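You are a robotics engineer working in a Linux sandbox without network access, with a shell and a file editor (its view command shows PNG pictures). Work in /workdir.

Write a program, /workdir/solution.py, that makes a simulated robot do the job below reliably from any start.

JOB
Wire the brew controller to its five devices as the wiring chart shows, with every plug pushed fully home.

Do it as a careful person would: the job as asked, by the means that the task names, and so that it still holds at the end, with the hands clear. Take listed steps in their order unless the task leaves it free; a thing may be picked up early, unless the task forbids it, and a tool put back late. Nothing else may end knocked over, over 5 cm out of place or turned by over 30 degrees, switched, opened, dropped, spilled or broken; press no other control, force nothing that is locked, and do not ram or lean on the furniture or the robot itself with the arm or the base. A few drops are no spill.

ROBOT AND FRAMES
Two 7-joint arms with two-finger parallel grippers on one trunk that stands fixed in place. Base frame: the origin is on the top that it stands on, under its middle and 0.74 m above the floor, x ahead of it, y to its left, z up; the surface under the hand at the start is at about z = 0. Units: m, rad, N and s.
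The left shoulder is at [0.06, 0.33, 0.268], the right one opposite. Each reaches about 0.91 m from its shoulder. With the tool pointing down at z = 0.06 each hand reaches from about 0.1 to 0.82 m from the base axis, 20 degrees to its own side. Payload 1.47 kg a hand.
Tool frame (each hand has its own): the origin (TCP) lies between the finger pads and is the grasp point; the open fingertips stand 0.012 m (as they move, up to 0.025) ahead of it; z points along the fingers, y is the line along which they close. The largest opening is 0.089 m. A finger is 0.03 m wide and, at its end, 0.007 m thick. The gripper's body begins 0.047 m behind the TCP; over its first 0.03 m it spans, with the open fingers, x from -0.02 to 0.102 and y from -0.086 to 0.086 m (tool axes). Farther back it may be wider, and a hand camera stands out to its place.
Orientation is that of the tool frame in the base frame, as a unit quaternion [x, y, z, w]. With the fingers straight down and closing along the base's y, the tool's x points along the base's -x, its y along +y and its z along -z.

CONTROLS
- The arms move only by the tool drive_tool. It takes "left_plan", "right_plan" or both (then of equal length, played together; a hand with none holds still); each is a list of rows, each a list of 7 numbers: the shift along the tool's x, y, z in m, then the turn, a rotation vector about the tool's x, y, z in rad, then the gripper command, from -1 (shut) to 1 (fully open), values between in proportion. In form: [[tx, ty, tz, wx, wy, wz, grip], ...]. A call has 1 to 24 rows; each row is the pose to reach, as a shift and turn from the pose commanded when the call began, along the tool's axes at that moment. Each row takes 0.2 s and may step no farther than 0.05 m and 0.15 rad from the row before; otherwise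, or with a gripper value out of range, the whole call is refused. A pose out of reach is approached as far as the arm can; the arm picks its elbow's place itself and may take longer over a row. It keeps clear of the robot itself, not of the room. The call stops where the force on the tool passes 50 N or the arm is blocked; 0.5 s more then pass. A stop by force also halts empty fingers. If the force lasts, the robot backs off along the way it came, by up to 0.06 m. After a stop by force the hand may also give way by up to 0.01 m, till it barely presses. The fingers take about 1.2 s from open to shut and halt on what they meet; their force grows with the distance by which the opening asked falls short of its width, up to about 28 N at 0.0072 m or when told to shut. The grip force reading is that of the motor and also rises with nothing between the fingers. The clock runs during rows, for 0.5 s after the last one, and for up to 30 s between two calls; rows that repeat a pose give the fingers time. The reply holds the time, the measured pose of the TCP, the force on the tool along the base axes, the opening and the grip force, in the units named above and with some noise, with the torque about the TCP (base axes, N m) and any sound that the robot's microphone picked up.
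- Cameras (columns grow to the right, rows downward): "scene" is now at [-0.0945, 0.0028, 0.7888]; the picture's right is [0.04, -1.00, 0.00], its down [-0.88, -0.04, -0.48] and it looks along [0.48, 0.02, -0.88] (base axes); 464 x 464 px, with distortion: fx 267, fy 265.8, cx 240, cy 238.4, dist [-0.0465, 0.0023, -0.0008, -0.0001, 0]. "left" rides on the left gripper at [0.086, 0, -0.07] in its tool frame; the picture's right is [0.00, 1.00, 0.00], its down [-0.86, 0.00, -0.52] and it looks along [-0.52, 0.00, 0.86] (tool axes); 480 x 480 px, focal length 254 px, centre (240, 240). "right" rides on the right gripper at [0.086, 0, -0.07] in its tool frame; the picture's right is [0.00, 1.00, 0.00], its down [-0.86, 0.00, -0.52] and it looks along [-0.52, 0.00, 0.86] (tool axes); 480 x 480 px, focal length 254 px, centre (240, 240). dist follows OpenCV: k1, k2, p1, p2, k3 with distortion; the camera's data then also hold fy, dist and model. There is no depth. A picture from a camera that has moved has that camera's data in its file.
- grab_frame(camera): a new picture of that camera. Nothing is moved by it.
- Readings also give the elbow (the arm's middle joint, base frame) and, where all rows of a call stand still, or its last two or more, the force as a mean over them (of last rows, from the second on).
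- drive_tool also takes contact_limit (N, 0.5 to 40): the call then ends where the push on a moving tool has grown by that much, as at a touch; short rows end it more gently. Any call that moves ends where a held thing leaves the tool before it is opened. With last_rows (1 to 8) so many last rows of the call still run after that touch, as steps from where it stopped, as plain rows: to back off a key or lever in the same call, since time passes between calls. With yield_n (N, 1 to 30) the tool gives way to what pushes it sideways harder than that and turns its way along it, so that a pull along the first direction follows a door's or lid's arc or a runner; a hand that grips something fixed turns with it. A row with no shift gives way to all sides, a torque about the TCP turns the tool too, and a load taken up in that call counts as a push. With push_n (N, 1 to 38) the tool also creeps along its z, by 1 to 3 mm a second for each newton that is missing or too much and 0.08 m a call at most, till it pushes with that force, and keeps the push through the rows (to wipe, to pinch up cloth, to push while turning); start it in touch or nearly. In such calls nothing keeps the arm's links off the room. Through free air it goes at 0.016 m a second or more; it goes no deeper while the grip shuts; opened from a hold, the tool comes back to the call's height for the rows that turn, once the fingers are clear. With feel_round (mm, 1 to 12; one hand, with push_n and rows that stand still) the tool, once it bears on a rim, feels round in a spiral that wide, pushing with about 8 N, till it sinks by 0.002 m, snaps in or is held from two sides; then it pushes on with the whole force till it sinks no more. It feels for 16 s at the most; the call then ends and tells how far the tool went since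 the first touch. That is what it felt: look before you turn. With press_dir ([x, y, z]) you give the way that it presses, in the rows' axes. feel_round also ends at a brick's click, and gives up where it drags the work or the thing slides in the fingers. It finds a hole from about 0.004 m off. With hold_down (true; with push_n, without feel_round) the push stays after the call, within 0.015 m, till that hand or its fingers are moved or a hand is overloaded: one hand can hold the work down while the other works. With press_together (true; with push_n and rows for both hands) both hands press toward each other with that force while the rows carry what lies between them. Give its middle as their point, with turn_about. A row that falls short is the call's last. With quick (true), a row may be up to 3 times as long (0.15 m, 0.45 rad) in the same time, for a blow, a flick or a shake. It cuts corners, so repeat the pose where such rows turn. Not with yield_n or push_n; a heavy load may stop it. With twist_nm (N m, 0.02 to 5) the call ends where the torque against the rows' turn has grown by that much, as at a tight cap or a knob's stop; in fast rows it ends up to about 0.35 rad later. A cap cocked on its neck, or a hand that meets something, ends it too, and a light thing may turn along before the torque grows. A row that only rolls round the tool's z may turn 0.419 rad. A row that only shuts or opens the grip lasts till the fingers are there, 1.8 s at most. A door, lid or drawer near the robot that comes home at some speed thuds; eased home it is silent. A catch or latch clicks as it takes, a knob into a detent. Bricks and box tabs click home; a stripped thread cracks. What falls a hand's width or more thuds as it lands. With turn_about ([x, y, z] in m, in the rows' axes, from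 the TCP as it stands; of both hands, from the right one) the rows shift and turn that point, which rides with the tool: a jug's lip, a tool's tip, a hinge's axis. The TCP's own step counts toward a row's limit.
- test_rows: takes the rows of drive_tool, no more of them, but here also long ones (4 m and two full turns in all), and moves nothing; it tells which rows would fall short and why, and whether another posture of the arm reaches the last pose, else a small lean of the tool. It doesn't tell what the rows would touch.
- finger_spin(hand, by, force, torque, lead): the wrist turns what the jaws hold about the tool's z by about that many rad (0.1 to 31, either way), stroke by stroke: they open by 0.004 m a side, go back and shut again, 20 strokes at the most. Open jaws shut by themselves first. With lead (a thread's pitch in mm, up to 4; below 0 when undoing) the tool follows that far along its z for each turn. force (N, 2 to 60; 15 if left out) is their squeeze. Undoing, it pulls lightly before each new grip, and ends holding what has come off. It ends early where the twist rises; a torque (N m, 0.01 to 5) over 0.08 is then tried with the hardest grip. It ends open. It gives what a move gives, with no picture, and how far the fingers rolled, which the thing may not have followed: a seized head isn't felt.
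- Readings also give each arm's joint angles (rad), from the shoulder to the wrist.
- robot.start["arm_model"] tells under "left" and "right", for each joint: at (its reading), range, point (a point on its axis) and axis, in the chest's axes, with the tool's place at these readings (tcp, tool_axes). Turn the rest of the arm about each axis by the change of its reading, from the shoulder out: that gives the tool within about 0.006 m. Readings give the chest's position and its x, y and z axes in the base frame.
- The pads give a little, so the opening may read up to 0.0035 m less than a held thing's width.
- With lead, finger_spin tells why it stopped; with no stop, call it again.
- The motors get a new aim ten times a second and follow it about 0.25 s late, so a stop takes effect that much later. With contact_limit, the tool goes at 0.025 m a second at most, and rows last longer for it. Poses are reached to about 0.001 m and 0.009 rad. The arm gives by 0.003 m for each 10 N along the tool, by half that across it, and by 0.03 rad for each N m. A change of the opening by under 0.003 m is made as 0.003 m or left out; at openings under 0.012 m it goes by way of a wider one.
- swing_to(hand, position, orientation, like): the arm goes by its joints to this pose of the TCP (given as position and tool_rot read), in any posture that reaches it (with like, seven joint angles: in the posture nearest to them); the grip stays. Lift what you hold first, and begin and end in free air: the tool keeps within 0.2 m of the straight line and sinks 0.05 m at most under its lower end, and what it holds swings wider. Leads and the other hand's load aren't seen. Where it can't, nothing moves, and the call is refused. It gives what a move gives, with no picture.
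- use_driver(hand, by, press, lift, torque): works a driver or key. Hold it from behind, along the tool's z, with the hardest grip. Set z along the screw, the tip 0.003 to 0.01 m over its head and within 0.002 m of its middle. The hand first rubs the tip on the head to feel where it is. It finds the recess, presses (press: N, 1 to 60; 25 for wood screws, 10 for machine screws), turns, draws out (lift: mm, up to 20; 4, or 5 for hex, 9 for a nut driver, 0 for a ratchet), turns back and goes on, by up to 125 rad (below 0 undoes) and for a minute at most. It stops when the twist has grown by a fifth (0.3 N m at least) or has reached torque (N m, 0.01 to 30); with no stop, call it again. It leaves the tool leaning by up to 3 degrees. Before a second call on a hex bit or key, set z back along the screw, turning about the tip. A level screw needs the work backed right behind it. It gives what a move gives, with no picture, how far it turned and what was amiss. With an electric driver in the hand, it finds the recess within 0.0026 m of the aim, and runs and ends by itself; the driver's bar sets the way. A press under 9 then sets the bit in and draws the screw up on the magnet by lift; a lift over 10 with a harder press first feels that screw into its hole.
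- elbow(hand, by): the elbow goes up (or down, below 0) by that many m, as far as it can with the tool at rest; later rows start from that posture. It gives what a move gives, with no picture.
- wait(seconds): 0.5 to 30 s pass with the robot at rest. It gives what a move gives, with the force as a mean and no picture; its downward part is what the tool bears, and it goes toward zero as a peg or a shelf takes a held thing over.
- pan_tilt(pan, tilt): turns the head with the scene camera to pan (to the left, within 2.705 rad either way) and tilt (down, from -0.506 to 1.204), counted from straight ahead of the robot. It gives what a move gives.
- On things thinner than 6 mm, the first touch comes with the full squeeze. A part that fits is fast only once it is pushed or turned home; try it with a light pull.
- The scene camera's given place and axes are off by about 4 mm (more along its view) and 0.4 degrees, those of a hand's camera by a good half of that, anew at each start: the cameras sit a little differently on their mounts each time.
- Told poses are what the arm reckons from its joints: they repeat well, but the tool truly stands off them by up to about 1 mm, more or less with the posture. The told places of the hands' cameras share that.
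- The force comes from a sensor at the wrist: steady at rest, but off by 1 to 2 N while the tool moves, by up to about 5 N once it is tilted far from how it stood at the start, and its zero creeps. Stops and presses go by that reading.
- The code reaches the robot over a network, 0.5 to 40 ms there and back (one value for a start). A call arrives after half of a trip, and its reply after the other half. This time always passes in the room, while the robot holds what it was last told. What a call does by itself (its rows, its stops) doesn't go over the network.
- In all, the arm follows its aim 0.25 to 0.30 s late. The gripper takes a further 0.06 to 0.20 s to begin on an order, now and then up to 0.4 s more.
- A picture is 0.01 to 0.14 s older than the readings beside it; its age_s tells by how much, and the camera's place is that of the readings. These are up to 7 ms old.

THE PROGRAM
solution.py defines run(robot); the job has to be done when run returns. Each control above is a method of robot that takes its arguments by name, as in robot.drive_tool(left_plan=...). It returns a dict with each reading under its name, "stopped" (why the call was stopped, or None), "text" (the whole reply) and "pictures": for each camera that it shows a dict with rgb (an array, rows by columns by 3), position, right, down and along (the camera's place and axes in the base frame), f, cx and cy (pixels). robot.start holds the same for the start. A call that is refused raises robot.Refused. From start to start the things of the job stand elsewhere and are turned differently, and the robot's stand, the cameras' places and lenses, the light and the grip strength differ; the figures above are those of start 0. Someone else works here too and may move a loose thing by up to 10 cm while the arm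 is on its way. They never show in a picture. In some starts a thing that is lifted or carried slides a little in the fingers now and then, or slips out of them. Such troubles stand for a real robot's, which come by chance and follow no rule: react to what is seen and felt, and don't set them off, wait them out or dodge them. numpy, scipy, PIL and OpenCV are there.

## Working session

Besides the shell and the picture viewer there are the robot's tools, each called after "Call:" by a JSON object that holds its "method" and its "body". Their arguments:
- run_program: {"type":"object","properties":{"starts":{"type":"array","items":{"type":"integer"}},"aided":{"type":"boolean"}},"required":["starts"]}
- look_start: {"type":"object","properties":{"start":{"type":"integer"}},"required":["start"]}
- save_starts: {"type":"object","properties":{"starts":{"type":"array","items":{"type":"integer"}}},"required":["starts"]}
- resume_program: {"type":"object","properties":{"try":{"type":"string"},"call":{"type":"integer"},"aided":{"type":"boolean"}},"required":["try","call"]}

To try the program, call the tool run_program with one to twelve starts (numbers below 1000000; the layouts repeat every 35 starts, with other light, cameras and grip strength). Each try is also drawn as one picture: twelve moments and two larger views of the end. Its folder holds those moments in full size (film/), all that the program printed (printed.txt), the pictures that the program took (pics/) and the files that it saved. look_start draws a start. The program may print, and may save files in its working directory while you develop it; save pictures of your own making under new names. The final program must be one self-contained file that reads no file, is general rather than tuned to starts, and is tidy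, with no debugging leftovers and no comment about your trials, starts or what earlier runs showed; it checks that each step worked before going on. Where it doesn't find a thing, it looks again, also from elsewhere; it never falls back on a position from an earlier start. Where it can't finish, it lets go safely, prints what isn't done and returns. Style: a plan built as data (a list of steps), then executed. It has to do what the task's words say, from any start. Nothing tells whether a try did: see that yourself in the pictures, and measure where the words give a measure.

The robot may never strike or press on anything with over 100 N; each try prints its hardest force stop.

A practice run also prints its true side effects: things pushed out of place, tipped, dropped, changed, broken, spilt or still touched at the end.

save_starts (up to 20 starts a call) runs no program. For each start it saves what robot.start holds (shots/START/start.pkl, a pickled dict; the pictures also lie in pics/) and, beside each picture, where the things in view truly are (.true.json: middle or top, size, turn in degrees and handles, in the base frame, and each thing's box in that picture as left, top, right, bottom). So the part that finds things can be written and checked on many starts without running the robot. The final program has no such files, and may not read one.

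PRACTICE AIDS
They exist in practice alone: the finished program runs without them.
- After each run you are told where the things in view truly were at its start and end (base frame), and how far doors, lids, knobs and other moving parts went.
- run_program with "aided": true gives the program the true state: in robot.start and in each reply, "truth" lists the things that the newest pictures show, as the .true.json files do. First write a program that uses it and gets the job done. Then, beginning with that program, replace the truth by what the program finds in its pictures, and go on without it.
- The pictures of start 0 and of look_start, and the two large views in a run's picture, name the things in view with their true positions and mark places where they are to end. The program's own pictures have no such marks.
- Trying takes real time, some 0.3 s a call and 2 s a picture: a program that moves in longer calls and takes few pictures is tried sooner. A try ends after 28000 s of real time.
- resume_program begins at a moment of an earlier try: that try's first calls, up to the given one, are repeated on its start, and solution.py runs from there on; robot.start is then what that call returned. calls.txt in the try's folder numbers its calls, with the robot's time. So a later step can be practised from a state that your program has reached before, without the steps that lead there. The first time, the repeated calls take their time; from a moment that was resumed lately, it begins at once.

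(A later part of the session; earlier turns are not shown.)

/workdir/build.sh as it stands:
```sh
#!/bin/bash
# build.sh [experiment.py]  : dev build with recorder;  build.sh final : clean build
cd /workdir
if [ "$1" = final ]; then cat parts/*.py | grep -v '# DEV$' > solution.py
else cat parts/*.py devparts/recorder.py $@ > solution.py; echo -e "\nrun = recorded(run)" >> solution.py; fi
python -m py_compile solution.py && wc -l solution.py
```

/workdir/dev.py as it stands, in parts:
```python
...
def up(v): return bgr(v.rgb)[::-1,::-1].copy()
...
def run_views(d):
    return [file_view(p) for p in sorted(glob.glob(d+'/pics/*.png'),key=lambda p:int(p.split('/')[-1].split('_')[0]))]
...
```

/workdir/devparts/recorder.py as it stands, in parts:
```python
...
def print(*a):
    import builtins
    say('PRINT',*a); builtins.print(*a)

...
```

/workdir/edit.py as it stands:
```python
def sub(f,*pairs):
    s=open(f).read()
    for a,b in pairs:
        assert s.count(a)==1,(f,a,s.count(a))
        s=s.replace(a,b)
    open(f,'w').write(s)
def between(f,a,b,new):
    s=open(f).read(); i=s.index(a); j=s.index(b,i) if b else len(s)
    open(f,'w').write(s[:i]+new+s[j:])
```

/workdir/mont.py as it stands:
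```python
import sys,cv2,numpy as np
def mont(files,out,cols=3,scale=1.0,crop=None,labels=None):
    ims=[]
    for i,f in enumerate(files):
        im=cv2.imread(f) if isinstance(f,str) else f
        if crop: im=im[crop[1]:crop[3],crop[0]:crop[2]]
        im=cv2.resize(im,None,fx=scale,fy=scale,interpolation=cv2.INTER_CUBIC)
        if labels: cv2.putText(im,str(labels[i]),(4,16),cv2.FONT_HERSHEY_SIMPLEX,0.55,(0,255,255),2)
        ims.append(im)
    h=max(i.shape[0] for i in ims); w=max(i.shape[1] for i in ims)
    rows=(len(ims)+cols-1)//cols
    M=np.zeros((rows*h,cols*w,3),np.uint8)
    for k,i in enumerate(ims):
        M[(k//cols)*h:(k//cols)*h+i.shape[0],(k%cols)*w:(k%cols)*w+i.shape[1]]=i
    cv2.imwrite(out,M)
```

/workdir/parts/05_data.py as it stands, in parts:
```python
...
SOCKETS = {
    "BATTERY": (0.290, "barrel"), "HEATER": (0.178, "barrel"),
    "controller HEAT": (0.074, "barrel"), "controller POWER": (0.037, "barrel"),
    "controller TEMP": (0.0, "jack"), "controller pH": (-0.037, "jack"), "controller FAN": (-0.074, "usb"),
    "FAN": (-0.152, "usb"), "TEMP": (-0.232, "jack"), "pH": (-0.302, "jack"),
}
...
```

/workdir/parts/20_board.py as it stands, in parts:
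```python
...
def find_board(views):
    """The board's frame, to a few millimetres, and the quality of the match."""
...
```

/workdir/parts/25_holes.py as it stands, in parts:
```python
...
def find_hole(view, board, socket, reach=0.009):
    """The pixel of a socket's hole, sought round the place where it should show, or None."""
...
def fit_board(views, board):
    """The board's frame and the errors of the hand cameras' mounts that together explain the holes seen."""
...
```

View /workdir/tmp/a.png

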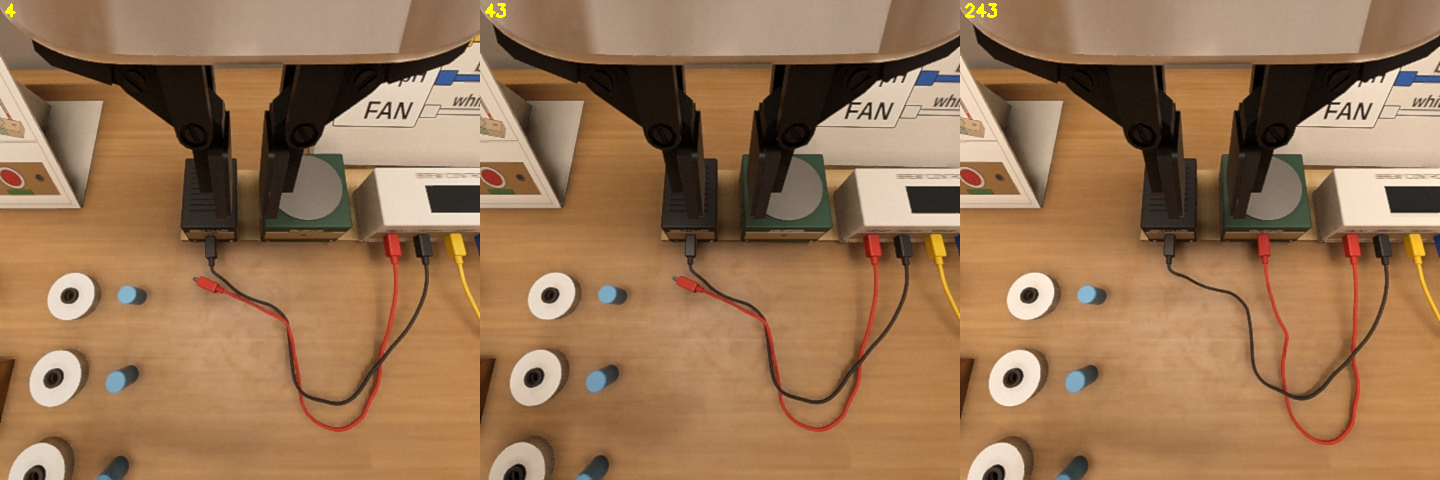

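```bash
cd /workdir && python - <<'E'
from edit import *
between('parts/00_head.py','The board that carries','"""\nfrom dataclasses','''The board that carries the devices is found in the pictures, and the sockets' holes fix its place and the
hand cameras' mounts. The plan is a list of steps, a plug and a socket each. Before each step the hands look
the table and the sockets over, and the steps that are left are put in the order that buries the fewest plugs
under cords. A plug that can't be taken cleanly where it lies is first shifted to a free place, a flat plug that
stands on its edge is laid flat, and a cord that runs behind an airlock bell is lifted over it. A plug counts as
home once it has snapped in under a firm push and a picture shows it up against its socket; one that a later
picture shows tugged out is pushed again.
''')
E
./build.sh final; awk 'length>120' solution.py; grep -n "say(\|dev_\|\.tag\|DEV\|open(\|pickle\|truth" solution.py; python -m pyflakes solution.py 2>&1 | head; cp solution.py old/final_d.py; rm -rf old/parts_v8; cp -r parts old/parts_v8; md5sum solution.py; head -20 solution.py; cat parts/20*.py parts/25*.py; sed -n 1,202p parts/30_table.py
```

```text
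1636 solution.py
python3.13: No module named pyflakes
d34d65375fb528e23aeb913515690f00  solution.py
"""Wires the brew controller to its five devices, one plug after the other.

The board that carries the devices is found in the pictures, and the sockets' holes fix its place and the
hand cameras' mounts. The plan is a list of steps, a plug and a socket each. Before each step the hands look
the table and the sockets over, and the steps that are left are put in the order that buries the fewest plugs
under cords. A plug that can't be taken cleanly where it lies is first shifted to a free place, a flat plug that
stands on its edge is laid flat, and a cord that runs behind an airlock bell is lifted over it. A plug counts as
home once it has snapped in under a firm push and a picture shows it up against its socket; one that a later
picture shows tugged out is pushed again.
"""
from dataclasses import dataclass, field, replace
from functools import lru_cache

import cv2
import numpy as np
from scipy import ndimage
from scipy.optimize import least_squares
from scipy.spatial.transform import Rotation

# ---------------------------------------------------------------- the things of the job
# ---------------------------------------------------------------- finding the board

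# Patches of the board's look: x from, x to, y middle, width, height, colour.
BOARD_LOOK = [
    (0.004, 0.080, 0.290, 0.054, 0.065, (45, 40, 36)),
    (0.002, 0.008, 0.178, 0.088, 0.064, (45, 72, 52)),
    (0.004, 0.086, 0.222, 0.004, 0.064, (45, 72, 52)),
    (0.004, 0.086, 0.134, 0.004, 0.064, (45, 72, 52)),
    (0.022, 0.074, 0.178, 0.054, 0.067, (120, 112, 105)),
    (0.003, 0.012, 0.000, 0.184, 0.073, (215, 205, 190)),
    (0.014, 0.066, 0.070, 0.044, 0.073, (215, 205, 190)),
    (0.014, 0.066, -0.070, 0.044, 0.073, (215, 205, 190)),
    (0.019, 0.045, 0.000, 0.082, 0.073, (34, 34, 30)),
    (0.012, 0.054, -0.152, 0.040, 0.070, (55, 50, 45)),
    (0.003, 0.020, -0.232, 0.042, 0.065, (195, 145, 25)),
    (0.003, 0.050, -0.302, 0.042, 0.065, (35, 58, 90)),
    (-0.030, -0.015, 0.000, 0.660, 0.000, (135, 92, 50)),
    (0.020, 0.060, 0.375, 0.030, 0.000, (150, 105, 58)),
    (0.020, 0.060, -0.400, 0.030, 0.000, (150, 105, 58)),
]


def board_match(views, poses):
    """How well the board's look fits the pictures (-1 to 1), for each (x, y, yaw)."""
    points, colours = [], []
    for x0, x1, y, width, z, colour in BOARD_LOOK:
        along = np.linspace(x0, x1, 1 + int((x1 - x0) / 0.012 + 0.5))
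        across = y + np.linspace(-0.5, 0.5, 2 + int(width / 0.015)) * width
        points.append(mesh(along, across, z).reshape(-1, 3))
        colours += [colour] * len(points[-1])
    points, model = np.concatenate(points), tones(colours) * (1, 2, 1.5)
    x, y, yaw = poses.T[:, :, None]
    world = np.stack([x + np.cos(yaw) * points[:, 0] - np.sin(yaw) * points[:, 1],
                      y + np.sin(yaw) * points[:, 0] + np.cos(yaw) * points[:, 1],
                      0 * x + points[:, 2]], -1)
    total, weight = 0.0, 0.5
    for view in views:
        pixels = view.project(world)
        seen = view.shows(pixels)[..., None]
        count = seen.sum(1, keepdims=True) + 1e-6
        a, b = [(v - (v * seen).sum(1, keepdims=True) / count) * seen
                for v in (tones(view.sample(pixels)) * (1, 2, 1.5), model[None])]
        share = count[:, 0, 0] / len(points)
        total += share * (a * b).sum((1, 2)) / np.sqrt((a * a).sum((1, 2)) * (b * b).sum((1, 2)) + 1e-6)
        weight += share
    return total / weight


def find_board(views):
    """The board's frame, to a few millimetres, and the quality of the match."""
    poses = mesh(np.arange(0.3, 0.7, 0.016), np.arange(-0.32, 0.32, 0.016), np.arange(-0.24, 0.25, 0.08))
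    poses = poses.reshape(-1, 3)
    for step in (0.008, 0.003, 0.001, 0.0):
        match = np.concatenate([board_match(views, part) for part in np.array_split(poses, 1 + len(poses) // 500)])
        best = poses[match.argmax()]
        near = np.arange(-3, 4) * step
        poses = best + mesh(near, near, 4 * near).reshape(-1, 3)
    return placed(best[0], best[1], 0.0, best[2]), match.max()


def socket_pose(board, socket):
    return board @ placed(0.0, SOCKETS[socket][0], SOCKET_Z)


def find_hole(view, board, socket, reach=0.009):
    """The pixel of a socket's hole, sought round the place where it should show, or None."""
    def ticks(half):
        return np.arange(-round(half / step), round(half / step) + 1) * step

    step, mouth, kind = 0.00025, socket_pose(board, socket), KINDS[SOCKETS[socket][1]]
    half = np.array(kind.hole) / 2
    spots = np.abs(mesh(ticks(half[0] + 0.003), ticks(half[1] + 0.003)))
    outside = (spots - half).max(-1) if kind.flat else np.linalg.norm(spots, axis=-1) - half[0]
    template = np.tanh(outside / 0.0008).astype(np.float32)
    points = mouth.at(mesh(0, ticks(half[0] + 0.003 + reach), ticks(half[1] + 0.003 + reach))[0])
    patch = tones(view.sample(view.project(points), method=cv2.INTER_CUBIC).clip(0))[..., 0]
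    match = cv2.matchTemplate(patch, template, cv2.TM_CCOEFF_NORMED)
    peak = np.array(np.unravel_index(match.argmax(), match.shape))
    if match.max() < 0.7 or np.any(peak == 0) or np.any(peak + 1 == match.shape):
        return None
    peak = np.array(ndimage.center_of_mass(np.maximum(match - match.max() + 0.05, 0)))
    pixel = view.project(mouth.at([0, *((peak - (len(match) - 1) / 2) * step)]))
    return pixel if view.shows(pixel, 12) and np.linalg.norm(mouth.p - view.eye.p) < 0.3 else None


def fit_board(views, board):
    """The board's frame and the errors of the hand cameras' mounts that together explain the holes seen."""
    sides = sorted({view.side for view in views})
    sightings = [(view, socket, find_hole(view, board, socket)) for view in views for socket in SOCKETS]
    sightings = [sighting for sighting in sightings if sighting[2] is not None]

    def unpack(x):
        return board @ placed(x[0], x[1], x[2], x[3]), dict(zip(sides, x[4:].reshape(-1, 6)))

    def misses(x):
        frame, mounts = unpack(x)
        for view in views:
            view.remount(mounts[view.side])
        return np.array([view.project(socket_pose(frame, socket).p) - pixel for view, socket, pixel in sightings])

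    spread = np.r_[0.02, 0.02, 0.0004, 0.05, np.tile([0.002, 0.002, 0.003, 0.004, 0.004, 0.004], len(sides))]
    fit = least_squares(lambda x: np.r_[misses(x).ravel() / 0.6, x / spread], 0 * spread,
                        x_scale=spread, loss="soft_l1", f_scale=2.0)
    good = np.linalg.norm(misses(fit.x), axis=1) < 2 if sightings else []
    return *unpack(fit.x), {(view.side, socket) for (view, socket, _), ok in zip(sightings, good) if ok}


# ---------------------------------------------------------------- seeing the leads

CELL, FINE_CELL = 0.001, 0.00025


def read(layer, corner, points, beyond=0.0):
    """Values of a map at points; the map's cell (0, 0) lies at the corner."""
    cells = ((points[..., :2] - corner) / CELL)[..., ::-1].astype(np.float32)
    values = cv2.remap(layer, cells.reshape(-1, *cells.shape[-2:]), None, cv2.INTER_LINEAR, borderValue=beyond)
    return values.reshape(points.shape[:-1])


def disc(size):
    return cv2.getStructuringElement(cv2.MORPH_ELLIPSE, (size, size))


def against_table(picture, seen, near):
    """A picture's tones less those of the bare table close by, as brightness, hue and fullness of colour."""
    contrast = picture - np.median(picture[seen & near], 0)
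    light, redness, warmth = np.moveaxis(contrast, -1, 0)
    contrast = np.dstack([light, redness - 0.5 * warmth, warmth + 0.3 * light])
    bare = seen & np.all(np.abs(contrast[..., 1:]) < (0.09, 0.22), -1) & (warmth > -0.26)
    weight = cv2.erode(bare.astype(np.uint8), np.ones((3, 3))).astype(np.float32)[..., None]
    blurred = cv2.GaussianBlur(np.dstack([contrast * weight, weight]), (0, 0), 9)
    return (contrast - blurred[..., :3] / (blurred[..., 3:] + 0.01)) * seen[..., None]


def sort_colours(contrast):
    """For each lead colour, the share of each cell that shows it."""
    def share(strength, least):
        return ramp(strength / np.maximum(cv2.dilate(strength, np.ones((7, 7))), least), 0.3, 0.85)

    light, hue, full = np.moveaxis(cv2.GaussianBlur(contrast, (0, 0), 0.7), -1, 0)
    blue = cv2.dilate(ramp(-full - 0.25 * np.abs(light), 0.56, 0.68), np.ones((5, 5)))
    dark = -full + np.clip(0.4 * (-light - 0.25), 0, np.maximum(-1.5 * full, 0))
    return {"red": share(hue, 0.42),
            "yellow": share(np.minimum(-2 * hue, full), 0.36),
            "blue": share(-full, 0.9) * blue,
            "black": share(dark, 0.46) * ramp(-light, -0.02, 0.1) * (1 - blue),
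            "white": share(np.minimum(light, 0.4 * light - 1.3 * full), 0.36) * (1 - blue)}


class Sight:
    """A hand's picture laid on a level plane of the board's frame, as maps of where each lead's colour shows."""

    def __init__(self, view, board, z=PLUG_Z):
        self.view, self.z, self.eye = view, z, board.local(view.eye.p)
        reach = self.eye[2] - z
        self.corner = np.maximum(self.eye[:2] - reach, (-0.36, -0.5))
        end = np.minimum(self.eye[:2] + reach, (0.08, 0.48))
        cells = mesh(*[np.arange(a, b, CELL) for a, b in zip(self.corner, end)], z)[:, :, 0]
        pixels, x, y = view.project(board.at(cells)), cells[..., 0], cells[..., 1]
        plate = (x > -0.001) & (y > PLATE[2]) & (y < PLATE[3])
        self.seen = view.shows(pixels) & (pixels[..., 1] < FINGER_ROW) & ~plate
        near = np.linalg.norm(self.slant(cells), axis=-1) < 0.8
        self.shares = sort_colours(against_table(tones(view.sample(pixels)), self.seen, near))
        self.whole = {colour: self.mended(colour) for colour in self.shares}
        self.soft = {colour: cv2.GaussianBlur(layer, (0, 0), 1.2) for colour, layer in self.shares.items()}
        self.any_lead = np.max(list(self.soft.values()), 0)

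    def mended(self, colour):
        """A colour's map with the gaps filled where other cords run across it."""
        others = sum(layer for other, layer in self.shares.items() if other != colour)
        bridged = cv2.morphologyEx(self.shares[colour], cv2.MORPH_CLOSE, disc(11))
        return np.maximum(self.shares[colour], np.minimum(bridged, cv2.dilate(others, disc(5))))

    def slant(self, points):
        """How far points seem shifted in the map for each metre that they lie above its plane."""
        return (points[..., :2] - self.eye[:2]) / (self.eye[2] - points[..., 2:])

    def on_plane(self, points):
        return points[..., :2] + (points[..., 2:] - self.z) * self.slant(points)

    def read(self, layer, points, beyond=0.0):
        return read(layer, self.corner, self.on_plane(points), beyond)

    def sees(self, point):
        around = point + mesh((-0.012, 0.0), (-0.012, 0.012), 0).reshape(-1, 3)
        return self.read(self.seen.astype(np.float32), around).min() > 0.5

    def trace_cord(self, colour, plug):
        """Points of the map 4 mm apart along a plug's cord, for as far as it can be followed, also under others."""
        front, here = self.on_plane(plug.at([(0, 0, 0), (-BODY - NECK, 0, 0)]))
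        way, bends = np.arctan2(*(here - front)[::-1]), np.linspace(-0.45, 0.45, 19)
        course, found, doubt = [], 0, 0.0
        while len(course) < 62 and doubt < 6:
            rays = np.stack([np.cos(way + bends), np.sin(way + bends)], -1)
            ahead = here + rays[:, None] * np.array([0.004, 0.008, 0.012, 0.016])[:, None]
            seen = read(self.soft[colour], self.corner, ahead)
            covered = read(self.any_lead, self.corner, ahead) * (found > 3)
            best = (np.maximum(seen, 0.25 * covered) @ (0.4, 0.3, 0.2, 0.1) - 0.2 * np.abs(bends)).argmax()
            here, way, doubt = ahead[best, 0], way + bends[best], doubt + 1 - 0.6 * covered[best, 0]
            course.append(here)
            if seen[best, 0] > 0.35:
                found, doubt = len(course), 0.0
        return np.array(course[:found]).reshape(-1, 2)

    def without(self, plug):
        """The colours' maps less a plug and the first stretch of its cord."""
        def blank(points, size):
            for row, column in np.round((points - self.corner) / CELL).astype(int):
                cv2.circle(keep, (int(column), int(row)), size, 0, -1)

        kind, keep = kind_of(plug.colour), np.ones(self.seen.shape, np.float32)
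        body = mesh(np.arange(-BODY, 0.001, 0.003), np.linspace(-0.5, 0.5, 5) * kind.width, (-PLUG_Z, 0, PLUG_Z))
        blank(self.on_plane(plug.pose.at(body.reshape(-1, 3))), 3)
        blank(self.on_plane(plug.pose.at(mesh(np.arange(-BODY - NECK, kind.tip, 0.002), 0, 0)[:, 0, 0])), 7)
        blank(self.trace_cord(plug.colour, plug.pose), 5)
        masks = {plug.colour: keep}
        alike = {"white": "black", "black": "white"}.get(plug.colour)
        if alike:  # glints and shade on the plug pass for this colour, but unlike a cord they end with the plug
            patches, count = ndimage.label(self.shares[alike] > 0.7)
            runs_on = np.bincount(patches.ravel(), (keep * (patches > 0)).ravel(), count + 1) > 40
            masks[alike] = np.maximum(keep, cv2.dilate(runs_on[patches].astype(np.float32), disc(3)))
        return {colour: layer * masks.get(colour, 1) for colour, layer in self.shares.items()}


# ---------------------------------------------------------------- finding the plugs
# A fit is the (x, y, z, yaw, pitch) of the middle of a plug's body.

@dataclass(eq=False)
class Plug:
    """A plug as seen, with the sight that shows it best; its pose is that of the body's front."""
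    colour: str
    fit: np.ndarray
    score: float
    sight: Sight

    def __post_init__(self):
        self.middle = self.fit[:3]
        self.pose = placed(*self.fit) @ placed(BODY / 2, 0, 0)
        self.cord = self.sight.trace_cord(self.colour, self.pose)

    def ray(self):
        """The places where the plug's middle would be if it lay higher than it seems."""
        return self.middle + np.outer(np.arange(0, 0.036, 0.003), np.r_[-self.sight.slant(self.middle), 1])

    def apart(self, other):
        return np.linalg.norm(self.ray()[:, :2] - other.ray()[:, :2], axis=1).min()


def outline(kind, lean, step=0.001):
    """Points round the middle of a plug, weighted up inside it and down outside; `lean` is its top's offset."""
    points = mesh(np.arange(-0.024, 0.022, step), np.arange(-0.016, 0.0161, step), 0).reshape(-1, 3)
    x, y = points[:, 0], np.abs(points[:, 1])
    outside = np.maximum(x, y - 0.0035)
    for share in (-0.5, 0.25, 1.0):
        beyond = np.abs(points[:, :2] - share * lean) - (BODY / 2, kind.width / 2)
        outside = np.minimum(outside, beyond.max(-1))
    used = (outside < 0.004) & ~((x > 0) & (outside > 0) & (y < kind.tip_width / 2 + 0.001))
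    weights = (-np.tanh(outside / 0.001) * np.where(y < 0.003, 0.3, 1.0))[used]
    return points[used], weights / weights.clip(0).sum()


def best_fit(sights, colour, fits, like=None):
    """The fit whose outline covers the colour best, and how well; the outline is that of the fit `like`."""
    fits, scores = fits.reshape(-1, 5), 0.0
    axes = Rotation.from_euler("ZY", fits[:, 3:] * (1, -1)).as_matrix().transpose(0, 2, 1)
    for sight in sights:
        eye = UP if like is None else placed(*like).local(sight.eye)
        lean = -PLUG_Z * eye[:2] / max(eye[2], 0.6 * np.linalg.norm(eye))
        points, weights = outline(kind_of(colour), lean, 0.002 if len(fits) > 300 else 0.001)
        scores = scores + sight.read(sight.whole[colour], fits[:, None, :3] + points @ axes) @ weights
    return fits[scores.argmax()], scores.max() / len(sights)


def settle(sights, colour, fit):
    """Improves a fit's place and yaw in ever smaller steps."""
    for step in (0.002, 0.0015, 0.001, 0.0007, 0.0004, 0.0002):
        near = step * np.array([0, -1, 1])
        fit, score = best_fit(sights, colour, fit + mesh(near, near, 0, 50 * near, 0), fit)
    return fit, score


def plugs_in(sight, colour, seated):
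    """What looks like a loose plug of a colour in one sight; the cord tells which way round each lies."""
    blobs = cv2.GaussianBlur(sight.whole[colour], (0, 0), 4)
    peaks = np.argwhere((blobs > 0.42) & (blobs == ndimage.maximum_filter(blobs, 15)))
    taken = np.array([(x, SOCKETS[socket][0], SOCKET_Z) for socket in seated for x in (-0.02, -0.008)])
    taken = sight.on_plane(taken.reshape(-1, 3))
    near, found = 0.003 * np.arange(-2, 3), []
    for peak in sorted(peaks, key=lambda peak: -blobs[tuple(peak)])[:12]:
        fits = (*(sight.corner + CELL * peak), 0, 0, 0) + mesh(near, near, PLUG_Z, np.arange(24) * np.pi / 12, 0)
        rough, score = best_fit([sight], colour, fits)
        if score > 0.3 and rough[1] < BELLS_Y and np.all(np.linalg.norm(rough[:2] - taken, axis=1) > 0.0125):
            ways = [Plug(colour, *settle([sight], colour, rough + (0, 0, 0, flip, 0)), sight) for flip in (0, np.pi)]
            found.append(max(ways, key=lambda plug: plug.score + 0.02 * min(len(plug.cord), 10)))
    return [plug for plug in found if plug.score > 0.4 and len(plug.cord) >= 2]


def loose_plugs(sights, colour, seated):
    """The loose plugs of a colour that the sights show, the likeliest first."""
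    def merit(plug):
        return plug.score - 0.15 * np.linalg.norm(plug.sight.slant(plug.middle)) + 0.02 * min(len(plug.cord), 8)

    kept = []
    for plug in sorted((plug for sight in sights for plug in plugs_in(sight, colour, seated)), key=merit)[::-1]:
        if all(plug.apart(other) > 0.011 for other in kept):
            kept.append(plug)
    return kept
```

Call:
{"method": "run_program", "body": {"starts": [200,201,202,203,204,205,206,207,208,209,210,211]}}

```text
start 200: the program ran to its end; ended at 1099 s after 647 calls; force stops 0; side effects: none; picture: runs/041_start200/film.png
truly, at the start (base frame, m): red lead middle [0.273, 0.22, 0.003]; red plug middle [0.406, 0.214, 0.007], turned -107.0 degrees; red plug middle [0.386, 0.15, 0.007], turned -107.0 degrees; black lead middle [0.246, 0.099, 0.003]; black plug middle [0.379, 0.089, 0.007], turned -109.0 degrees; black plug middle [0.356, 0.024, 0.007], turned -109.0 degrees; blue lead middle [0.25, -0.05, 0.004]; blue plug middle [0.384, -0.058, 0.007], turned -105.0 degrees; blue plug middle [0.366, -0.121, 0.007], turned -111.0 degrees; white lead middle [0.308, -0.151, 0.003]; white plug middle [0.433, -0.193, 0.007], turned -123.0 degrees; white plug middle [0.396, -0.25, 0.007], turned -123.0 degrees; yellow lead middle [0.257, -0.406, 0.003]; yellow plug middle [0.351, -0.31, 0.007], turned -59.0 degrees; yellow plug middle [0.386, -0.368, 0.007], turned -59.0 degrees; airlock bell middle [0.395, 0.285, 0.019], turned -90.0 degrees
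truly, at the end (base frame, m): red lead middle [0.327, 0.033, 0.018]; red plug middle [0.452, 0.078, 0.042], turned -90.0 degrees; red plug middle [0.452, -0.026, 0.042], turned -90.0 degrees; black lead middle [0.339, 0.063, 0.023]; black plug middle [0.452, 0.19, 0.042], turned -90.0 degrees; black plug middle [0.451, -0.063, 0.042], turned -91.0 degrees; blue lead middle [0.341, -0.27, 0.024]; blue plug middle [0.454, -0.137, 0.042], turned -90.0 degrees; blue plug middle [0.453, -0.402, 0.042], turned -90.0 degrees; white lead middle [0.326, -0.221, 0.019]; white plug middle [0.451, -0.174, 0.042], turned -89.0 degrees; white plug middle [0.451, -0.252, 0.042], turned -89.0 degrees; yellow lead middle [0.337, -0.217, 0.02]; yellow plug middle [0.454, -0.1, 0.042], turned -90.0 degrees; yellow plug middle [0.454, -0.332, 0.042], turned -90.0 degrees; stick thermometer middle [0.405, 0.5, 0.067], turned -90.0 degrees
The black plug for BATTERY needs another try: the plug doesn't go home.
All ten plugs are home.

start 201: the program ran to its end; ended at 1026 s after 608 calls; force stops 0; side effects: none; picture: runs/041_start201/film.png
truly, at the start (base frame, m): red lead middle [0.297, 0.321, 0.003]; red plug middle [0.43, 0.326, 0.007], turned -103.0 degrees; red plug middle [0.415, 0.26, 0.007], turned -103.0 degrees; black lead middle [0.293, 0.208, 0.003]; black plug middle [0.426, 0.201, 0.007], turned -108.0 degrees; black plug middle [0.404, 0.136, 0.007], turned -108.0 degrees; blue lead middle [0.351, 0.083, 0.003]; blue plug middle [0.483, 0.133, 0.007], turned -97.0 degrees; blue plug middle [0.475, 0.066, 0.007], turned -97.0 degrees; white lead middle [0.331, -0.073, 0.003]; white plug middle [0.457, -0.03, 0.007], turned -86.0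 degrees; white plug middle [0.461, -0.098, 0.007], turned -86.0 degrees; yellow lead middle [0.262, -0.264, 0.003]; yellow plug middle [0.348, -0.16, 0.007], turned -55.0 degrees; yellow plug middle [0.388, -0.216, 0.007], turned -55.0 degrees; airlock bell middle [0.355, 0.435, 0.019], turned -90.0 degrees
truly, at the end (base frame, m): red lead middle [0.376, 0.18, 0.019]; red plug middle [0.502, 0.228, 0.042], turned -90.0 degrees; red plug middle [0.501, 0.124, 0.042], turned -90.0 degrees; black lead middle [0.39, 0.213, 0.022]; black plug middle [0.501, 0.34, 0.042], turned -90.0 degrees; black plug middle [0.502, 0.087, 0.042], turned -90.0 degrees; blue lead middle [0.391, -0.121, 0.023]; blue plug middle [0.504, 0.013, 0.042], turned -90.0 degrees; blue plug middle [0.504, -0.252, 0.042], turned -91.0 degrees; white lead middle [0.376, -0.065, 0.017]; white plug middle [0.501, -0.024, 0.042], turned -90.0 degrees; white plug middle [0.501, -0.102, 0.042], turned -90.0 degrees; yellow lead middle [0.393, -0.079, 0.024]; yellow plug middle [0.504, 0.05, 0.042], turned -90.0 degrees; yellow plug middle [0.504, -0.182, 0.042], turned -90.0 degrees; airlock bell middle [0.355, 0.435, 0.019], turned -90.0 degrees
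All ten plugs are home.

start 202: the program ran to its end; ended at 168 s after 111 calls; force stops 0; side effects: none; picture: runs/041_start202/film.png
truly, at the start (base frame, m): red lead middle [0.313, 0.265, 0.003]; red plug middle [0.444, 0.285, 0.007], turned -96.0 degrees; red plug middle [0.437, 0.218, 0.007], turned -96.0 degrees; black lead middle [0.321, 0.078, 0.003]; black plug middle [0.44, 0.137, 0.007], turned -78.0 degrees; black plug middle [0.454, 0.071, 0.007], turned -78.0 degrees; blue lead middle [0.345, -0.038, 0.003]; blue plug middle [0.469, -0.042, 0.007], turned -92.0 degrees; blue plug middle [0.466, -0.11, 0.007], turned -92.0 degrees; white lead middle [0.298, -0.201, 0.007]; white plug middle [0.38, -0.099, 0.007], turned -56.0 degrees; white plug middle [0.418, -0.155, 0.007], turned -56.0 degrees; yellow lead middle [0.207, -0.163, 0.003]; yellow plug middle [0.337, -0.198, 0.007], turned -120.0 degrees; yellow plug middle [0.303, -0.257, 0.007], turned -120.0 degrees; airlock bell middle [0.355, 0.385, 0.019], turned -90.0 degrees
truly, at the end (base frame, m): red lead middle [0.313, 0.265, 0.003]; red plug middle [0.444, 0.285, 0.007], turned -96.0 degrees; red plug middle [0.437, 0.218, 0.007], turned -96.0 degrees; black lead middle [0.321, 0.078, 0.003]; black plug middle [0.44, 0.137, 0.007], turned -78.0 degrees; black plug middle [0.454, 0.071, 0.007], turned -78.0 degrees; blue lead middle [0.345, -0.038, 0.003]; blue plug middle [0.469, -0.042, 0.007], turned -92.0 degrees; blue plug middle [0.466, -0.11, 0.007], turned -92.0 degrees; white lead middle [0.298, -0.201, 0.007]; white plug middle [0.38, -0.099, 0.007], turned -56.0 degrees; white plug middle [0.418, -0.155, 0.007], turned -56.0 degrees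; yellow lead middle [0.207, -0.163, 0.003]; yellow plug middle [0.337, -0.198, 0.007], turned -120.0 degrees; yellow plug middle [0.303, -0.257, 0.007], turned -120.0 degrees; airlock bell middle [0.355, 0.385, 0.019], turned -90.0 degrees
Stopping: the sockets are not to be found.
Not done: the red lead is not in HEATER.
Not done: the red lead is not in controller HEAT.
Not done: the black lead is not in BATTERY.
Not done: the black lead is not in controller POWER.
Not done: the yellow lead is not in controller TEMP.
Not done: the yellow lead is not in TEMP.
Not done: the blue lead is not in controller pH.
Not done: the blue lead is not in pH.
Not done: the white lead is not in controller FAN.
Not done: the white lead is not in FAN.

start 203: the program ran to its end; ended at 2697 s after 1564 calls; force stops 0; side effects: none; picture: runs/041_start203/film.png
truly, at the start (base frame, m): red lead middle [0.246, 0.343, 0.003]; red plug middle [0.375, 0.312, 0.007], turned -118.0 degrees; red plug middle [0.343, 0.252, 0.007], turned -118.0 degrees; black lead middle [0.331, 0.212, 0.003]; black plug middle [0.467, 0.214, 0.007], turned -110.0 degrees; black plug middle [0.444, 0.151, 0.007], turned -110.0 degrees; blue lead middle [0.349, 0.03, 0.003]; blue plug middle [0.48, 0.066, 0.007], turned -89.0 degrees; blue plug middle [0.48, -0.002, 0.007], turned -89.0 degrees; white lead middle [0.24, -0.001, 0.004]; white plug middle [0.365, 0.047, 0.007], turned -82.0 degrees; white plug middle [0.371, -0.021, 0.007], turned -84.0 degrees; yellow lead middle [0.296, -0.177, 0.003]; yellow plug middle [0.396, -0.086, 0.007], turned -63.0 degrees; yellow plug middle [0.427, -0.147, 0.007], turned -63.0 degrees; airlock bell middle [0.355, 0.435, 0.019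], turned -90.0 degrees
truly, at the end (base frame, m): red lead middle [0.376, 0.172, 0.02]; red plug middle [0.502, 0.228, 0.042], turned -90.0 degrees; red plug middle [0.501, 0.124, 0.041], turned -90.0 degrees; black lead middle [0.391, 0.208, 0.019]; black plug middle [0.502, 0.087, 0.042], turned -90.0 degrees; blue lead middle [0.393, -0.113, 0.019]; blue plug middle [0.504, 0.013, 0.042], turned -90.0 degrees; blue plug middle [0.504, -0.252, 0.042], turned -90.0 degrees; white lead middle [0.352, -0.117, 0.011]; white plug middle [0.501, -0.024, 0.042], turned -90.0 degrees; white plug middle [0.402, -0.278, 0.016], turned -123.0 degrees; yellow lead middle [0.387, -0.067, 0.021]; yellow plug middle [0.504, 0.05, 0.042], turned -90.0 degrees; yellow plug middle [0.504, -0.182, 0.042], turned -90.0 degrees; airlock bell middle [0.355, 0.435, 0.019], turned -90.0 degrees; airlock bell middle [0.445, 0.435, 0.019], turned -90.0 degrees
The white plug for FAN needs another try: the plug doesn't go home.
The white plug for FAN needs another try: the plug doesn't go home.
The white plug for FAN needs another try: the plug doesn't go home.
The white plug for FAN needs another try: the plug doesn't go home.
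The white plug for FAN needs another try: the plug doesn't go home.
The white plug for FAN needs another try: the fingers can't get down round the lead.
Not done: the white lead is not in FAN.

start 204: the program ran to its end; ended at 1116 s after 661 calls; force stops 0; side effects: none; picture: runs/041_start204/film.png
truly, at the start (base frame, m): red lead middle [0.351, 0.346, 0.003]; red plug middle [0.479, 0.327, 0.007], turned -111.0 degrees; red plug middle [0.454, 0.264, 0.007], turned -111.0 degrees; black lead middle [0.317, 0.213, 0.003]; black plug middle [0.446, 0.18, 0.007], turned -119.0 degrees; black plug middle [0.412, 0.121, 0.007], turned -119.0 degrees; blue lead middle [0.301, 0.054, 0.003]; blue plug middle [0.433, 0.026, 0.007], turned -117.0 degrees; blue plug middle [0.403, -0.035, 0.007], turned -117.0 degrees; white lead middle [0.353, -0.151, 0.003]; white plug middle [0.482, -0.12, 0.007], turned -90.0 degrees; white plug middle [0.48, -0.188, 0.007], turned -91.0 degrees; yellow lead middle [0.324, -0.241, 0.003]; yellow plug middle [0.461, -0.24, 0.007], turned -106.0 degrees; yellow plug middle [0.44, -0.305, 0.007], turned -106.0 degrees; airlock bell middle [0.445, 0.385, 0.019], turned -90.0 degrees
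truly, at the end (base frame, m): red lead middle [0.408, 0.078, 0.026]; red plug middle [0.502, 0.178, 0.042], turned -89.0 degrees; red plug middle [0.502, 0.074, 0.042], turned -90.0 degrees; black lead middle [0.389, 0.165, 0.023]; black plug middle [0.501, 0.29, 0.041], turned -91.0 degrees; black plug middle [0.501, 0.037, 0.042], turned -91.0 degrees; blue lead middle [0.396, -0.156, 0.019]; blue plug middle [0.504, -0.037, 0.042], turned -90.0 degrees; blue plug middle [0.504, -0.302, 0.042], turned -90.0 degrees; white lead middle [0.376, -0.104, 0.017]; white plug middle [0.501, -0.074, 0.041], turned -90.0 degrees; white plug middle [0.501, -0.151, 0.041], turned -92.0 degrees; yellow lead middle [0.388, -0.124, 0.023]; yellow plug middle [0.504, 0.0, 0.042], turned -89.0 degrees; yellow plug middle [0.504, -0.232, 0.042], turned -90.0 degrees; airlock bell middle [0.353, 0.382, 0.019], turned -91.0 degrees
All ten plugs are home.

start 205: the program ran to its end; ended at 1476 s after 860 calls; force stops 0; side effects: none; picture: runs/041_start205/film.png
truly, at the start (base frame, m): red lead middle [0.341, 0.315, 0.003]; red plug middle [0.47, 0.282, 0.007], turned -119.0 degrees; red plug middle [0.437, 0.223, 0.007], turned -119.0 degrees; black lead middle [0.315, 0.054, 0.003]; black plug middle [0.417, 0.138, 0.007], turned -65.0 degrees; black plug middle [0.446, 0.077, 0.007], turned -65.0 degrees; blue lead middle [0.359, -0.179, 0.003]; blue plug middle [0.465, -0.088, 0.007], turned -65.0 degrees; blue plug middle [0.486, -0.153, 0.007], turned -59.0 degrees; white lead middle [0.287, -0.199, 0.004]; white plug middle [0.383, -0.11, 0.007], turned -63.0 degrees; white plug middle [0.398, -0.14, 0.007], turned -48.0 degrees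; yellow lead middle [0.304, -0.348, 0.003]; yellow plug middle [0.409, -0.263, 0.007], turned -66.0 degrees; yellow plug middle [0.437, -0.326, 0.007], turned -66.0 degrees; airlock bell middle [0.355, 0.385, 0.019], turned -90.0 degrees
truly, at the end (base frame, m): red lead middle [0.376, 0.13, 0.02]; red plug middle [0.502, 0.178, 0.042], turned -90.0 degrees; red plug middle [0.502, 0.074, 0.042], turned -90.0 degrees; black lead middle [0.39, 0.162, 0.023]; black plug middle [0.502, 0.29, 0.042], turned -90.0 degrees; black plug middle [0.502, 0.037, 0.042], turned -90.0 degrees; blue lead middle [0.395, -0.163, 0.026]; blue plug middle [0.504, -0.037, 0.042], turned -90.0 degrees; blue plug middle [0.504, -0.302, 0.042], turned -90.0 degrees; white lead middle [0.376, -0.12, 0.017]; white plug middle [0.501, -0.074, 0.042], turned -90.0 degrees; white plug middle [0.501, -0.152, 0.042], turned -89.0 degrees; yellow lead middle [0.386, -0.117, 0.022]; yellow plug middle [0.504, 0.0, 0.042], turned -90.0 degrees; yellow plug middle [0.504, -0.232, 0.042], turned -90.0 degrees; airlock bell middle [0.355, 0.385, 0.019], turned -90.0 degrees
The blue plug for pH needs another try: the plug doesn't go home.
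The blue plug for pH needs another try: the fingers don't hold the lead as they should.
The blue plug for pH needs another try: the plug doesn't go home.
All ten plugs are home.

start 206: the program ran to its end; ended at 1370 s after 788 calls; force stops 0; side effects: none; picture: runs/041_start206/film.png
truly, at the start (base frame, m): red lead middle [0.33, 0.177, 0.003]; red plug middle [0.449, 0.236, 0.007], turned -78.0 degrees; red plug middle [0.463, 0.17, 0.007], turned -78.0 degrees; black lead middle [0.237, 0.083, 0.004]; black plug middle [0.37, 0.082, 0.007], turned -105.0 degrees; black plug middle [0.352, 0.017, 0.007], turned -105.0 degrees; blue lead middle [0.326, 0.005, 0.003]; blue plug middle [0.461, 0.002, 0.007], turned -106.0 degrees; blue plug middle [0.443, -0.063, 0.007], turned -106.0 degrees; white lead middle [0.288, -0.133, 0.003]; white plug middle [0.42, -0.138, 0.007], turned -107.0 degrees; white plug middle [0.4, -0.203, 0.007], turned -107.0 degrees; yellow lead middle [0.355, -0.361, 0.003]; yellow plug middle [0.483, -0.318, 0.007], turned -86.0 degrees; yellow plug middle [0.488, -0.386, 0.007], turned -86.0 degrees; airlock bell middle [0.355, 0.335, 0.019], turned -90.0 degrees
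truly, at the end (base frame, m): red lead middle [0.376, 0.081, 0.018]; red plug middle [0.501, 0.128, 0.041], turned -90.0 degrees; red plug middle [0.501, 0.024, 0.042], turned -90.0 degrees; black lead middle [0.39, 0.113, 0.022]; black plug middle [0.502, 0.24, 0.042], turned -90.0 degrees; black plug middle [0.502, -0.013, 0.042], turned -90.0 degrees; blue lead middle [0.393, -0.206, 0.023]; blue plug middle [0.504, -0.087, 0.042], turned -90.0 degrees; blue plug middle [0.504, -0.352, 0.042], turned -91.0 degrees; white lead middle [0.377, -0.167, 0.017]; white plug middle [0.501, -0.124, 0.042], turned -90.0 degrees; white plug middle [0.501, -0.202, 0.042], turned -90.0 degrees; yellow lead middle [0.393, -0.164, 0.033]; yellow plug middle [0.504, -0.05, 0.042], turned -89.0 degrees; yellow plug middle [0.504, -0.282, 0.042], turned -90.0 degrees; stick thermometer middle [0.455, 0.55, 0.067], turned -90.0 degrees
The yellow plug for controller TEMP needs another try: something holds the lead back.
All ten plugs are home.

start 207: the program ran to its end; ended at 1154 s after 676 calls; force stops 0; side effects: none; picture: runs/041_start207/film.png
truly, at the start (base frame, m): red lead middle [0.327, 0.196, 0.003]; red plug middle [0.409, 0.301, 0.007], turned -53.0 degrees; red plug middle [0.45, 0.247, 0.007], turned -52.0 degrees; black lead middle [0.283, 0.077, 0.003]; black plug middle [0.402, 0.105, 0.007], turned -89.0 degrees; black plug middle [0.42, 0.063, 0.007], turned -89.0 degrees; blue lead middle [0.312, 0.002, 0.003]; blue plug middle [0.444, 0.034, 0.007], turned -93.0 degrees; blue plug middle [0.442, -0.034, 0.007], turned -93.0 degrees; white lead middle [0.19, -0.107, 0.003]; white plug middle [0.315, -0.062, 0.007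], turned -85.0 degrees; white plug middle [0.32, -0.13, 0.007], turned -85.0 degrees; yellow lead middle [0.232, -0.291, 0.003]; yellow plug middle [0.335, -0.205, 0.007], turned -65.0 degrees; yellow plug middle [0.364, -0.266, 0.007], turned -65.0 degrees; airlock bell middle [0.395, 0.385, 0.019], turned -90.0 degrees
truly, at the end (base frame, m): red lead middle [0.334, 0.153, 0.016]; red plug middle [0.452, 0.178, 0.042], turned -90.0 degrees; red plug middle [0.451, 0.074, 0.042], turned -90.0 degrees; black lead middle [0.339, 0.165, 0.022]; black plug middle [0.451, 0.289, 0.042], turned -88.0 degrees; black plug middle [0.452, 0.037, 0.042], turned -91.0 degrees; blue lead middle [0.344, -0.156, 0.023]; blue plug middle [0.454, -0.037, 0.042], turned -90.0 degrees; blue plug middle [0.454, -0.302, 0.042], turned -91.0 degrees; white lead middle [0.327, -0.121, 0.017]; white plug middle [0.451, -0.074, 0.042], turned -90.0 degrees; white plug middle [0.451, -0.152, 0.042], turned -89.0 degrees; yellow lead middle [0.338, -0.125, 0.023]; yellow plug middle [0.454, 0.0, 0.042], turned -89.0 degrees; yellow plug middle [0.454, -0.232, 0.042], turned -90.0 degrees; airlock bell middle [0.395, 0.385, 0.019], turned -90.0 degrees
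The blue plug for pH needs another try: the plug doesn't go home.
All ten plugs are home.

start 208: the program ran to its end; ended at 1140 s after 684 calls; force stops 0; side effects: none; picture: runs/041_start208/film.png
truly, at the start (base frame, m): red lead middle [0.315, 0.253, 0.003]; red plug middle [0.447, 0.269, 0.007], turned -98.0 degrees; red plug middle [0.438, 0.202, 0.007], turned -98.0 degrees; black lead middle [0.356, 0.121, 0.003]; black plug middle [0.486, 0.147, 0.007], turned -94.0 degrees; black plug middle [0.482, 0.079, 0.007], turned -94.0 degrees; blue lead middle [0.334, -0.024, 0.003]; blue plug middle [0.46, 0.023, 0.007], turned -84.0 degrees; blue plug middle [0.467, -0.044, 0.007], turned -84.0 degrees; white lead middle [0.277, -0.133, 0.003]; white plug middle [0.405, -0.1, 0.007], turned -90.0 degrees; white plug middle [0.405, -0.168, 0.007], turned -90.0 degrees; yellow lead middle [0.301, -0.234, 0.003]; yellow plug middle [0.433, -0.203, 0.007], turned -91.0 degrees; yellow plug middle [0.431, -0.271, 0.007], turned -91.0 degrees; airlock bell middle [0.355, 0.385, 0.019], turned -90.0 degrees
truly, at the end (base frame, m): red lead middle [0.376, 0.13, 0.02]; red plug middle [0.502, 0.178, 0.042], turned -90.0 degrees; red plug middle [0.502, 0.074, 0.042], turned -90.0 degrees; black lead middle [0.389, 0.163, 0.023]; black plug middle [0.501, 0.29, 0.042], turned -89.0 degrees; black plug middle [0.502, 0.037, 0.042], turned -90.0 degrees; blue lead middle [0.393, -0.16, 0.022]; blue plug middle [0.504, -0.037, 0.042], turned -90.0 degrees; blue plug middle [0.504, -0.302, 0.042], turned -91.0 degrees; white lead middle [0.38, -0.086, 0.019]; white plug middle [0.501, -0.074, 0.042], turned -90.0 degrees; white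 plug middle [0.501, -0.152, 0.042], turned -90.0 degrees; yellow lead middle [0.39, -0.132, 0.022]; yellow plug middle [0.504, 0.0, 0.042], turned -90.0 degrees; yellow plug middle [0.504, -0.232, 0.042], turned -90.0 degrees; airlock bell middle [0.355, 0.385, 0.019], turned -90.0 degrees
All ten plugs are home.

start 209: the program ran to its end; ended at 1653 s after 985 calls; force stops 0; side effects: none; picture: runs/041_start209/film.png
truly, at the start (base frame, m): red lead middle [0.194, 0.188, 0.003]; red plug middle [0.313, 0.249, 0.007], turned -75.0 degrees; red plug middle [0.326, 0.183, 0.007], turned -78.0 degrees; black lead middle [0.303, 0.278, 0.003]; black plug middle [0.431, 0.24, 0.007], turned -122.0 degrees; black plug middle [0.395, 0.182, 0.007], turned -120.0 degrees; blue lead middle [0.294, 0.088, 0.003]; blue plug middle [0.424, 0.125, 0.007], turned -88.0 degrees; blue plug middle [0.425, 0.057, 0.007], turned -89.0 degrees; white lead middle [0.197, 0.011, 0.003]; white plug middle [0.326, 0.016, 0.007], turned -99.0 degrees; white plug middle [0.322, -0.029, 0.007], turned -98.0 degrees; yellow lead middle [0.273, -0.295, 0.003]; yellow plug middle [0.358, -0.19, 0.007], turned -53.0 degrees; yellow plug middle [0.398, -0.245, 0.007], turned -53.0 degrees; airlock bell middle [0.395, 0.435, 0.019], turned -90.0 degrees
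truly, at the end (base frame, m): red lead middle [0.326, 0.172, 0.019]; red plug middle [0.451, 0.228, 0.042], turned -90.0 degrees; red plug middle [0.452, 0.124, 0.042], turned -90.0 degrees; black lead middle [0.34, 0.213, 0.02]; black plug middle [0.451, 0.34, 0.042], turned -89.0 degrees; black plug middle [0.452, 0.087, 0.042], turned -90.0 degrees; blue lead middle [0.412, -0.147, 0.046]; blue plug middle [0.454, 0.013, 0.042], turned -89.0 degrees; blue plug middle [0.454, -0.252, 0.042], turned 52.0 degrees; white lead middle [0.326, -0.074, 0.018]; white plug middle [0.451, -0.024, 0.042], turned -89.0 degrees; white plug middle [0.451, -0.102, 0.042], turned -88.0 degrees; yellow lead middle [0.355, -0.091, 0.034]; yellow plug middle [0.454, 0.05, 0.042], turned -90.0 degrees; yellow plug middle [0.454, -0.182, 0.042], turned -91.0 degrees; airlock bell middle [0.395, 0.435, 0.019], turned -90.0 degrees
The blue plug for pH needs another try: the fingers can't get down round the lead.
The blue plug for pH needs another try: the plug is no longer where it was seen.
The blue plug for pH needs another try: the plug doesn't go home.
The blue plug for pH needs another try: the fingers don't hold the lead as they should.
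The blue plug for pH needs another try: the fingers don't hold the lead as they should.
The blue plug for pH needs another try: the fingers don't hold the lead as they should.
All ten plugs are home.

start 210: the program ran to its end; ended at 1152 s after 684 calls; force stops 0; side effects: none; picture: runs/041_start210/film.png
truly, at the start (base frame, m): red lead middle [0.263, 0.216, 0.003]; red plug middle [0.388, 0.271, 0.007], turned -79.0 degrees; red plug middle [0.391, 0.205, 0.007], turned -80.0 degrees; black lead middle [0.279, 0.141, 0.004]; black plug middle [0.403, 0.142, 0.007], turned -105.0 degrees; black plug middle [0.404, 0.079, 0.007], turned -105.0 degrees; blue lead middle [0.296, 0.038, 0.003]; blue plug middle [0.431, 0.027, 0.007], turned -109.0 degrees; blue plug middle [0.409, -0.037, 0.007], turned -109.0 degrees; white lead middle [0.261, -0.125, 0.003]; white plug middle [0.391, -0.095, 0.007], turned -92.0 degrees; white plug middle [0.388, -0.163, 0.007], turned -92.0 degrees; yellow lead middle [0.175, -0.219, 0.003]; yellow plug middle [0.309, -0.208, 0.007], turned -100.0 degrees; yellow plug middle [0.298, -0.275, 0.007], turned -100.0 degrees; wiring chart middle [0.681, 0.0, 0.133], turned -90.0 degrees
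truly, at the end (base frame, m): red lead middle [0.365, 0.185, 0.027]; red plug middle [0.452, 0.178, 0.042], turned -90.0 degrees; red plug middle [0.452, 0.075, 0.042], turned -92.0 degrees; black lead middle [0.353, 0.157, 0.025]; black plug middle [0.451, 0.29, 0.043], turned -90.0 degrees; black plug middle [0.451, 0.037, 0.042], turned -90.0 degrees; blue lead middle [0.342, -0.174, 0.022]; blue plug middle [0.454, -0.037, 0.042], turned -90.0 degrees; blue plug middle [0.454, -0.302, 0.042], turned -90.0 degrees; white lead middle [0.326, -0.108, 0.018]; white plug middle [0.451, -0.073, 0.041], turned -91.0 degrees; white plug middle [0.451, -0.152, 0.042], turned -90.0 degrees; yellow lead middle [0.341, -0.126, 0.024]; yellow plug middle [0.454, -0.232, 0.042], turned 90.0 degrees; yellow plug middle [0.453, 0.0, 0.042], turned -90.0 degrees; airlock bell middle [0.395, 0.385, 0.019], turned -90.0 degrees
The yellow plug for TEMP needs another try: the fingers don't hold the lead as they should.
All ten plugs are home.

start 211: the program ran to its end; ended at 1083 s after 649 calls; force stops 0; side effects: none; picture: runs/041_start211/film.png
truly, at the start (base frame, m): red lead middle [0.321, 0.371, 0.003]; red plug middle [0.453, 0.389, 0.007], turned -97.0 degrees; red plug middle [0.445, 0.321, 0.007], turned -97.0 degrees; black lead middle [0.348, 0.117, 0.004]; black plug middle [0.444, 0.212, 0.007], turned -62.0 degrees; black plug middle [0.475, 0.151, 0.007], turned -61.0 degrees; blue lead middle [0.335, 0.083, 0.005]; blue plug middle [0.472, 0.075, 0.007], turned -109.0 degrees; blue plug middle [0.447, 0.013, 0.007], turned -103.0 degrees; white lead middle [0.277, -0.03, 0.003]; white plug middle [0.41, -0.032, 0.007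], turned -106.0 degrees; white plug middle [0.391, -0.098, 0.007], turned -106.0 degrees; yellow lead middle [0.235, -0.116, 0.003]; yellow plug middle [0.366, -0.146, 0.007], turned -117.0 degrees; yellow plug middle [0.335, -0.207, 0.007], turned -117.0 degrees; airlock bell middle [0.355, 0.435, 0.019], turned -90.0 degrees
truly, at the end (base frame, m): red lead middle [0.394, 0.144, 0.022]; red plug middle [0.502, 0.228, 0.042], turned -89.0 degrees; red plug middle [0.502, 0.124, 0.042], turned -90.0 degrees; black lead middle [0.424, 0.166, 0.032]; black plug middle [0.502, 0.34, 0.042], turned -89.0 degrees; black plug middle [0.502, 0.087, 0.042], turned -90.0 degrees; blue lead middle [0.404, -0.092, 0.024]; blue plug middle [0.504, 0.013, 0.042], turned -91.0 degrees; blue plug middle [0.504, -0.252, 0.042], turned -91.0 degrees; white lead middle [0.376, -0.059, 0.016]; white plug middle [0.501, -0.024, 0.041], turned -90.0 degrees; white plug middle [0.501, -0.101, 0.041], turned -91.0 degrees; yellow lead middle [0.387, -0.068, 0.022]; yellow plug middle [0.504, 0.05, 0.042], turned -90.0 degrees; yellow plug middle [0.504, -0.182, 0.042], turned -90.0 degrees; airlock bell middle [0.355, 0.435, 0.019], turned -90.0 degrees
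All ten plugs are home.
```

```bash
cd /workdir && cat > t100.py <<'E'
from dev import *
d='runs/041_start202'
V=run_views(d); print([(v.n,v.side) for v in V])
b,m=find_board([v for v in V if v.n==0]); print(b.p,b.yaw,m)
close=[v for v in V if v.n>0 and v.side!='scene'][:6]
for v in close: print(v.n,v.side,[s for s in SOCKETS if find_hole(v,b,s) is not None])
b2,mo,h=fit_board(close,b); print(b2.p,b2.yaw,mo,sorted(h))
mont([up(v) for v in close],'tmp/a.png',3,1.0,None,[str(v.n) for v in close])
E
python t100.py
```

```text
[(0, 'scene'), (0, 'left'), (0, 'right'), (5, 'left'), (10, 'left'), (15, 'left'), (21, 'right'), (26, 'right'), (31, 'right'), (36, 'scene'), (39, 'left'), (44, 'left'), (49, 'left'), (55, 'right'), (60, 'right'), (65, 'right'), (70, 'scene'), (73, 'left'), (78, 'left'), (83, 'left'), (89, 'right'), (94, 'right'), (99, 'right'), (104, 'scene'), (107, 'left'), (112, 'left'), (117, 'left'), (123, 'right'), (127, 'right'), (132, 'right')]
[0.524 0.    0.   ] 0.008000000000000056 0.7232640453959563
5 left ['BATTERY', 'HEATER']
10 left ['HEATER', 'controller HEAT', 'controller POWER', 'controller TEMP', 'controller pH']
15 left ['controller HEAT', 'controller POWER', 'controller TEMP', 'controller pH', 'controller FAN']
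21 right []
26 right []
31 right []
[ 0.5166 -0.0004  0.0001] 0.0017864295318376878 {'left': array([-0.001 , -0.0012,  0.0042,  0.0038, -0.0017,  0.0053]), 'right': array([0., 0., 0., 0., 0., 0.])} [('left', 'BATTERY'), ('left', 'HEATER'), ('left', 'controller FAN'), ('left', 'controller HEAT'), ('left', 'controller POWER'), ('left', 'controller TEMP'), ('left', 'controller pH')]
```

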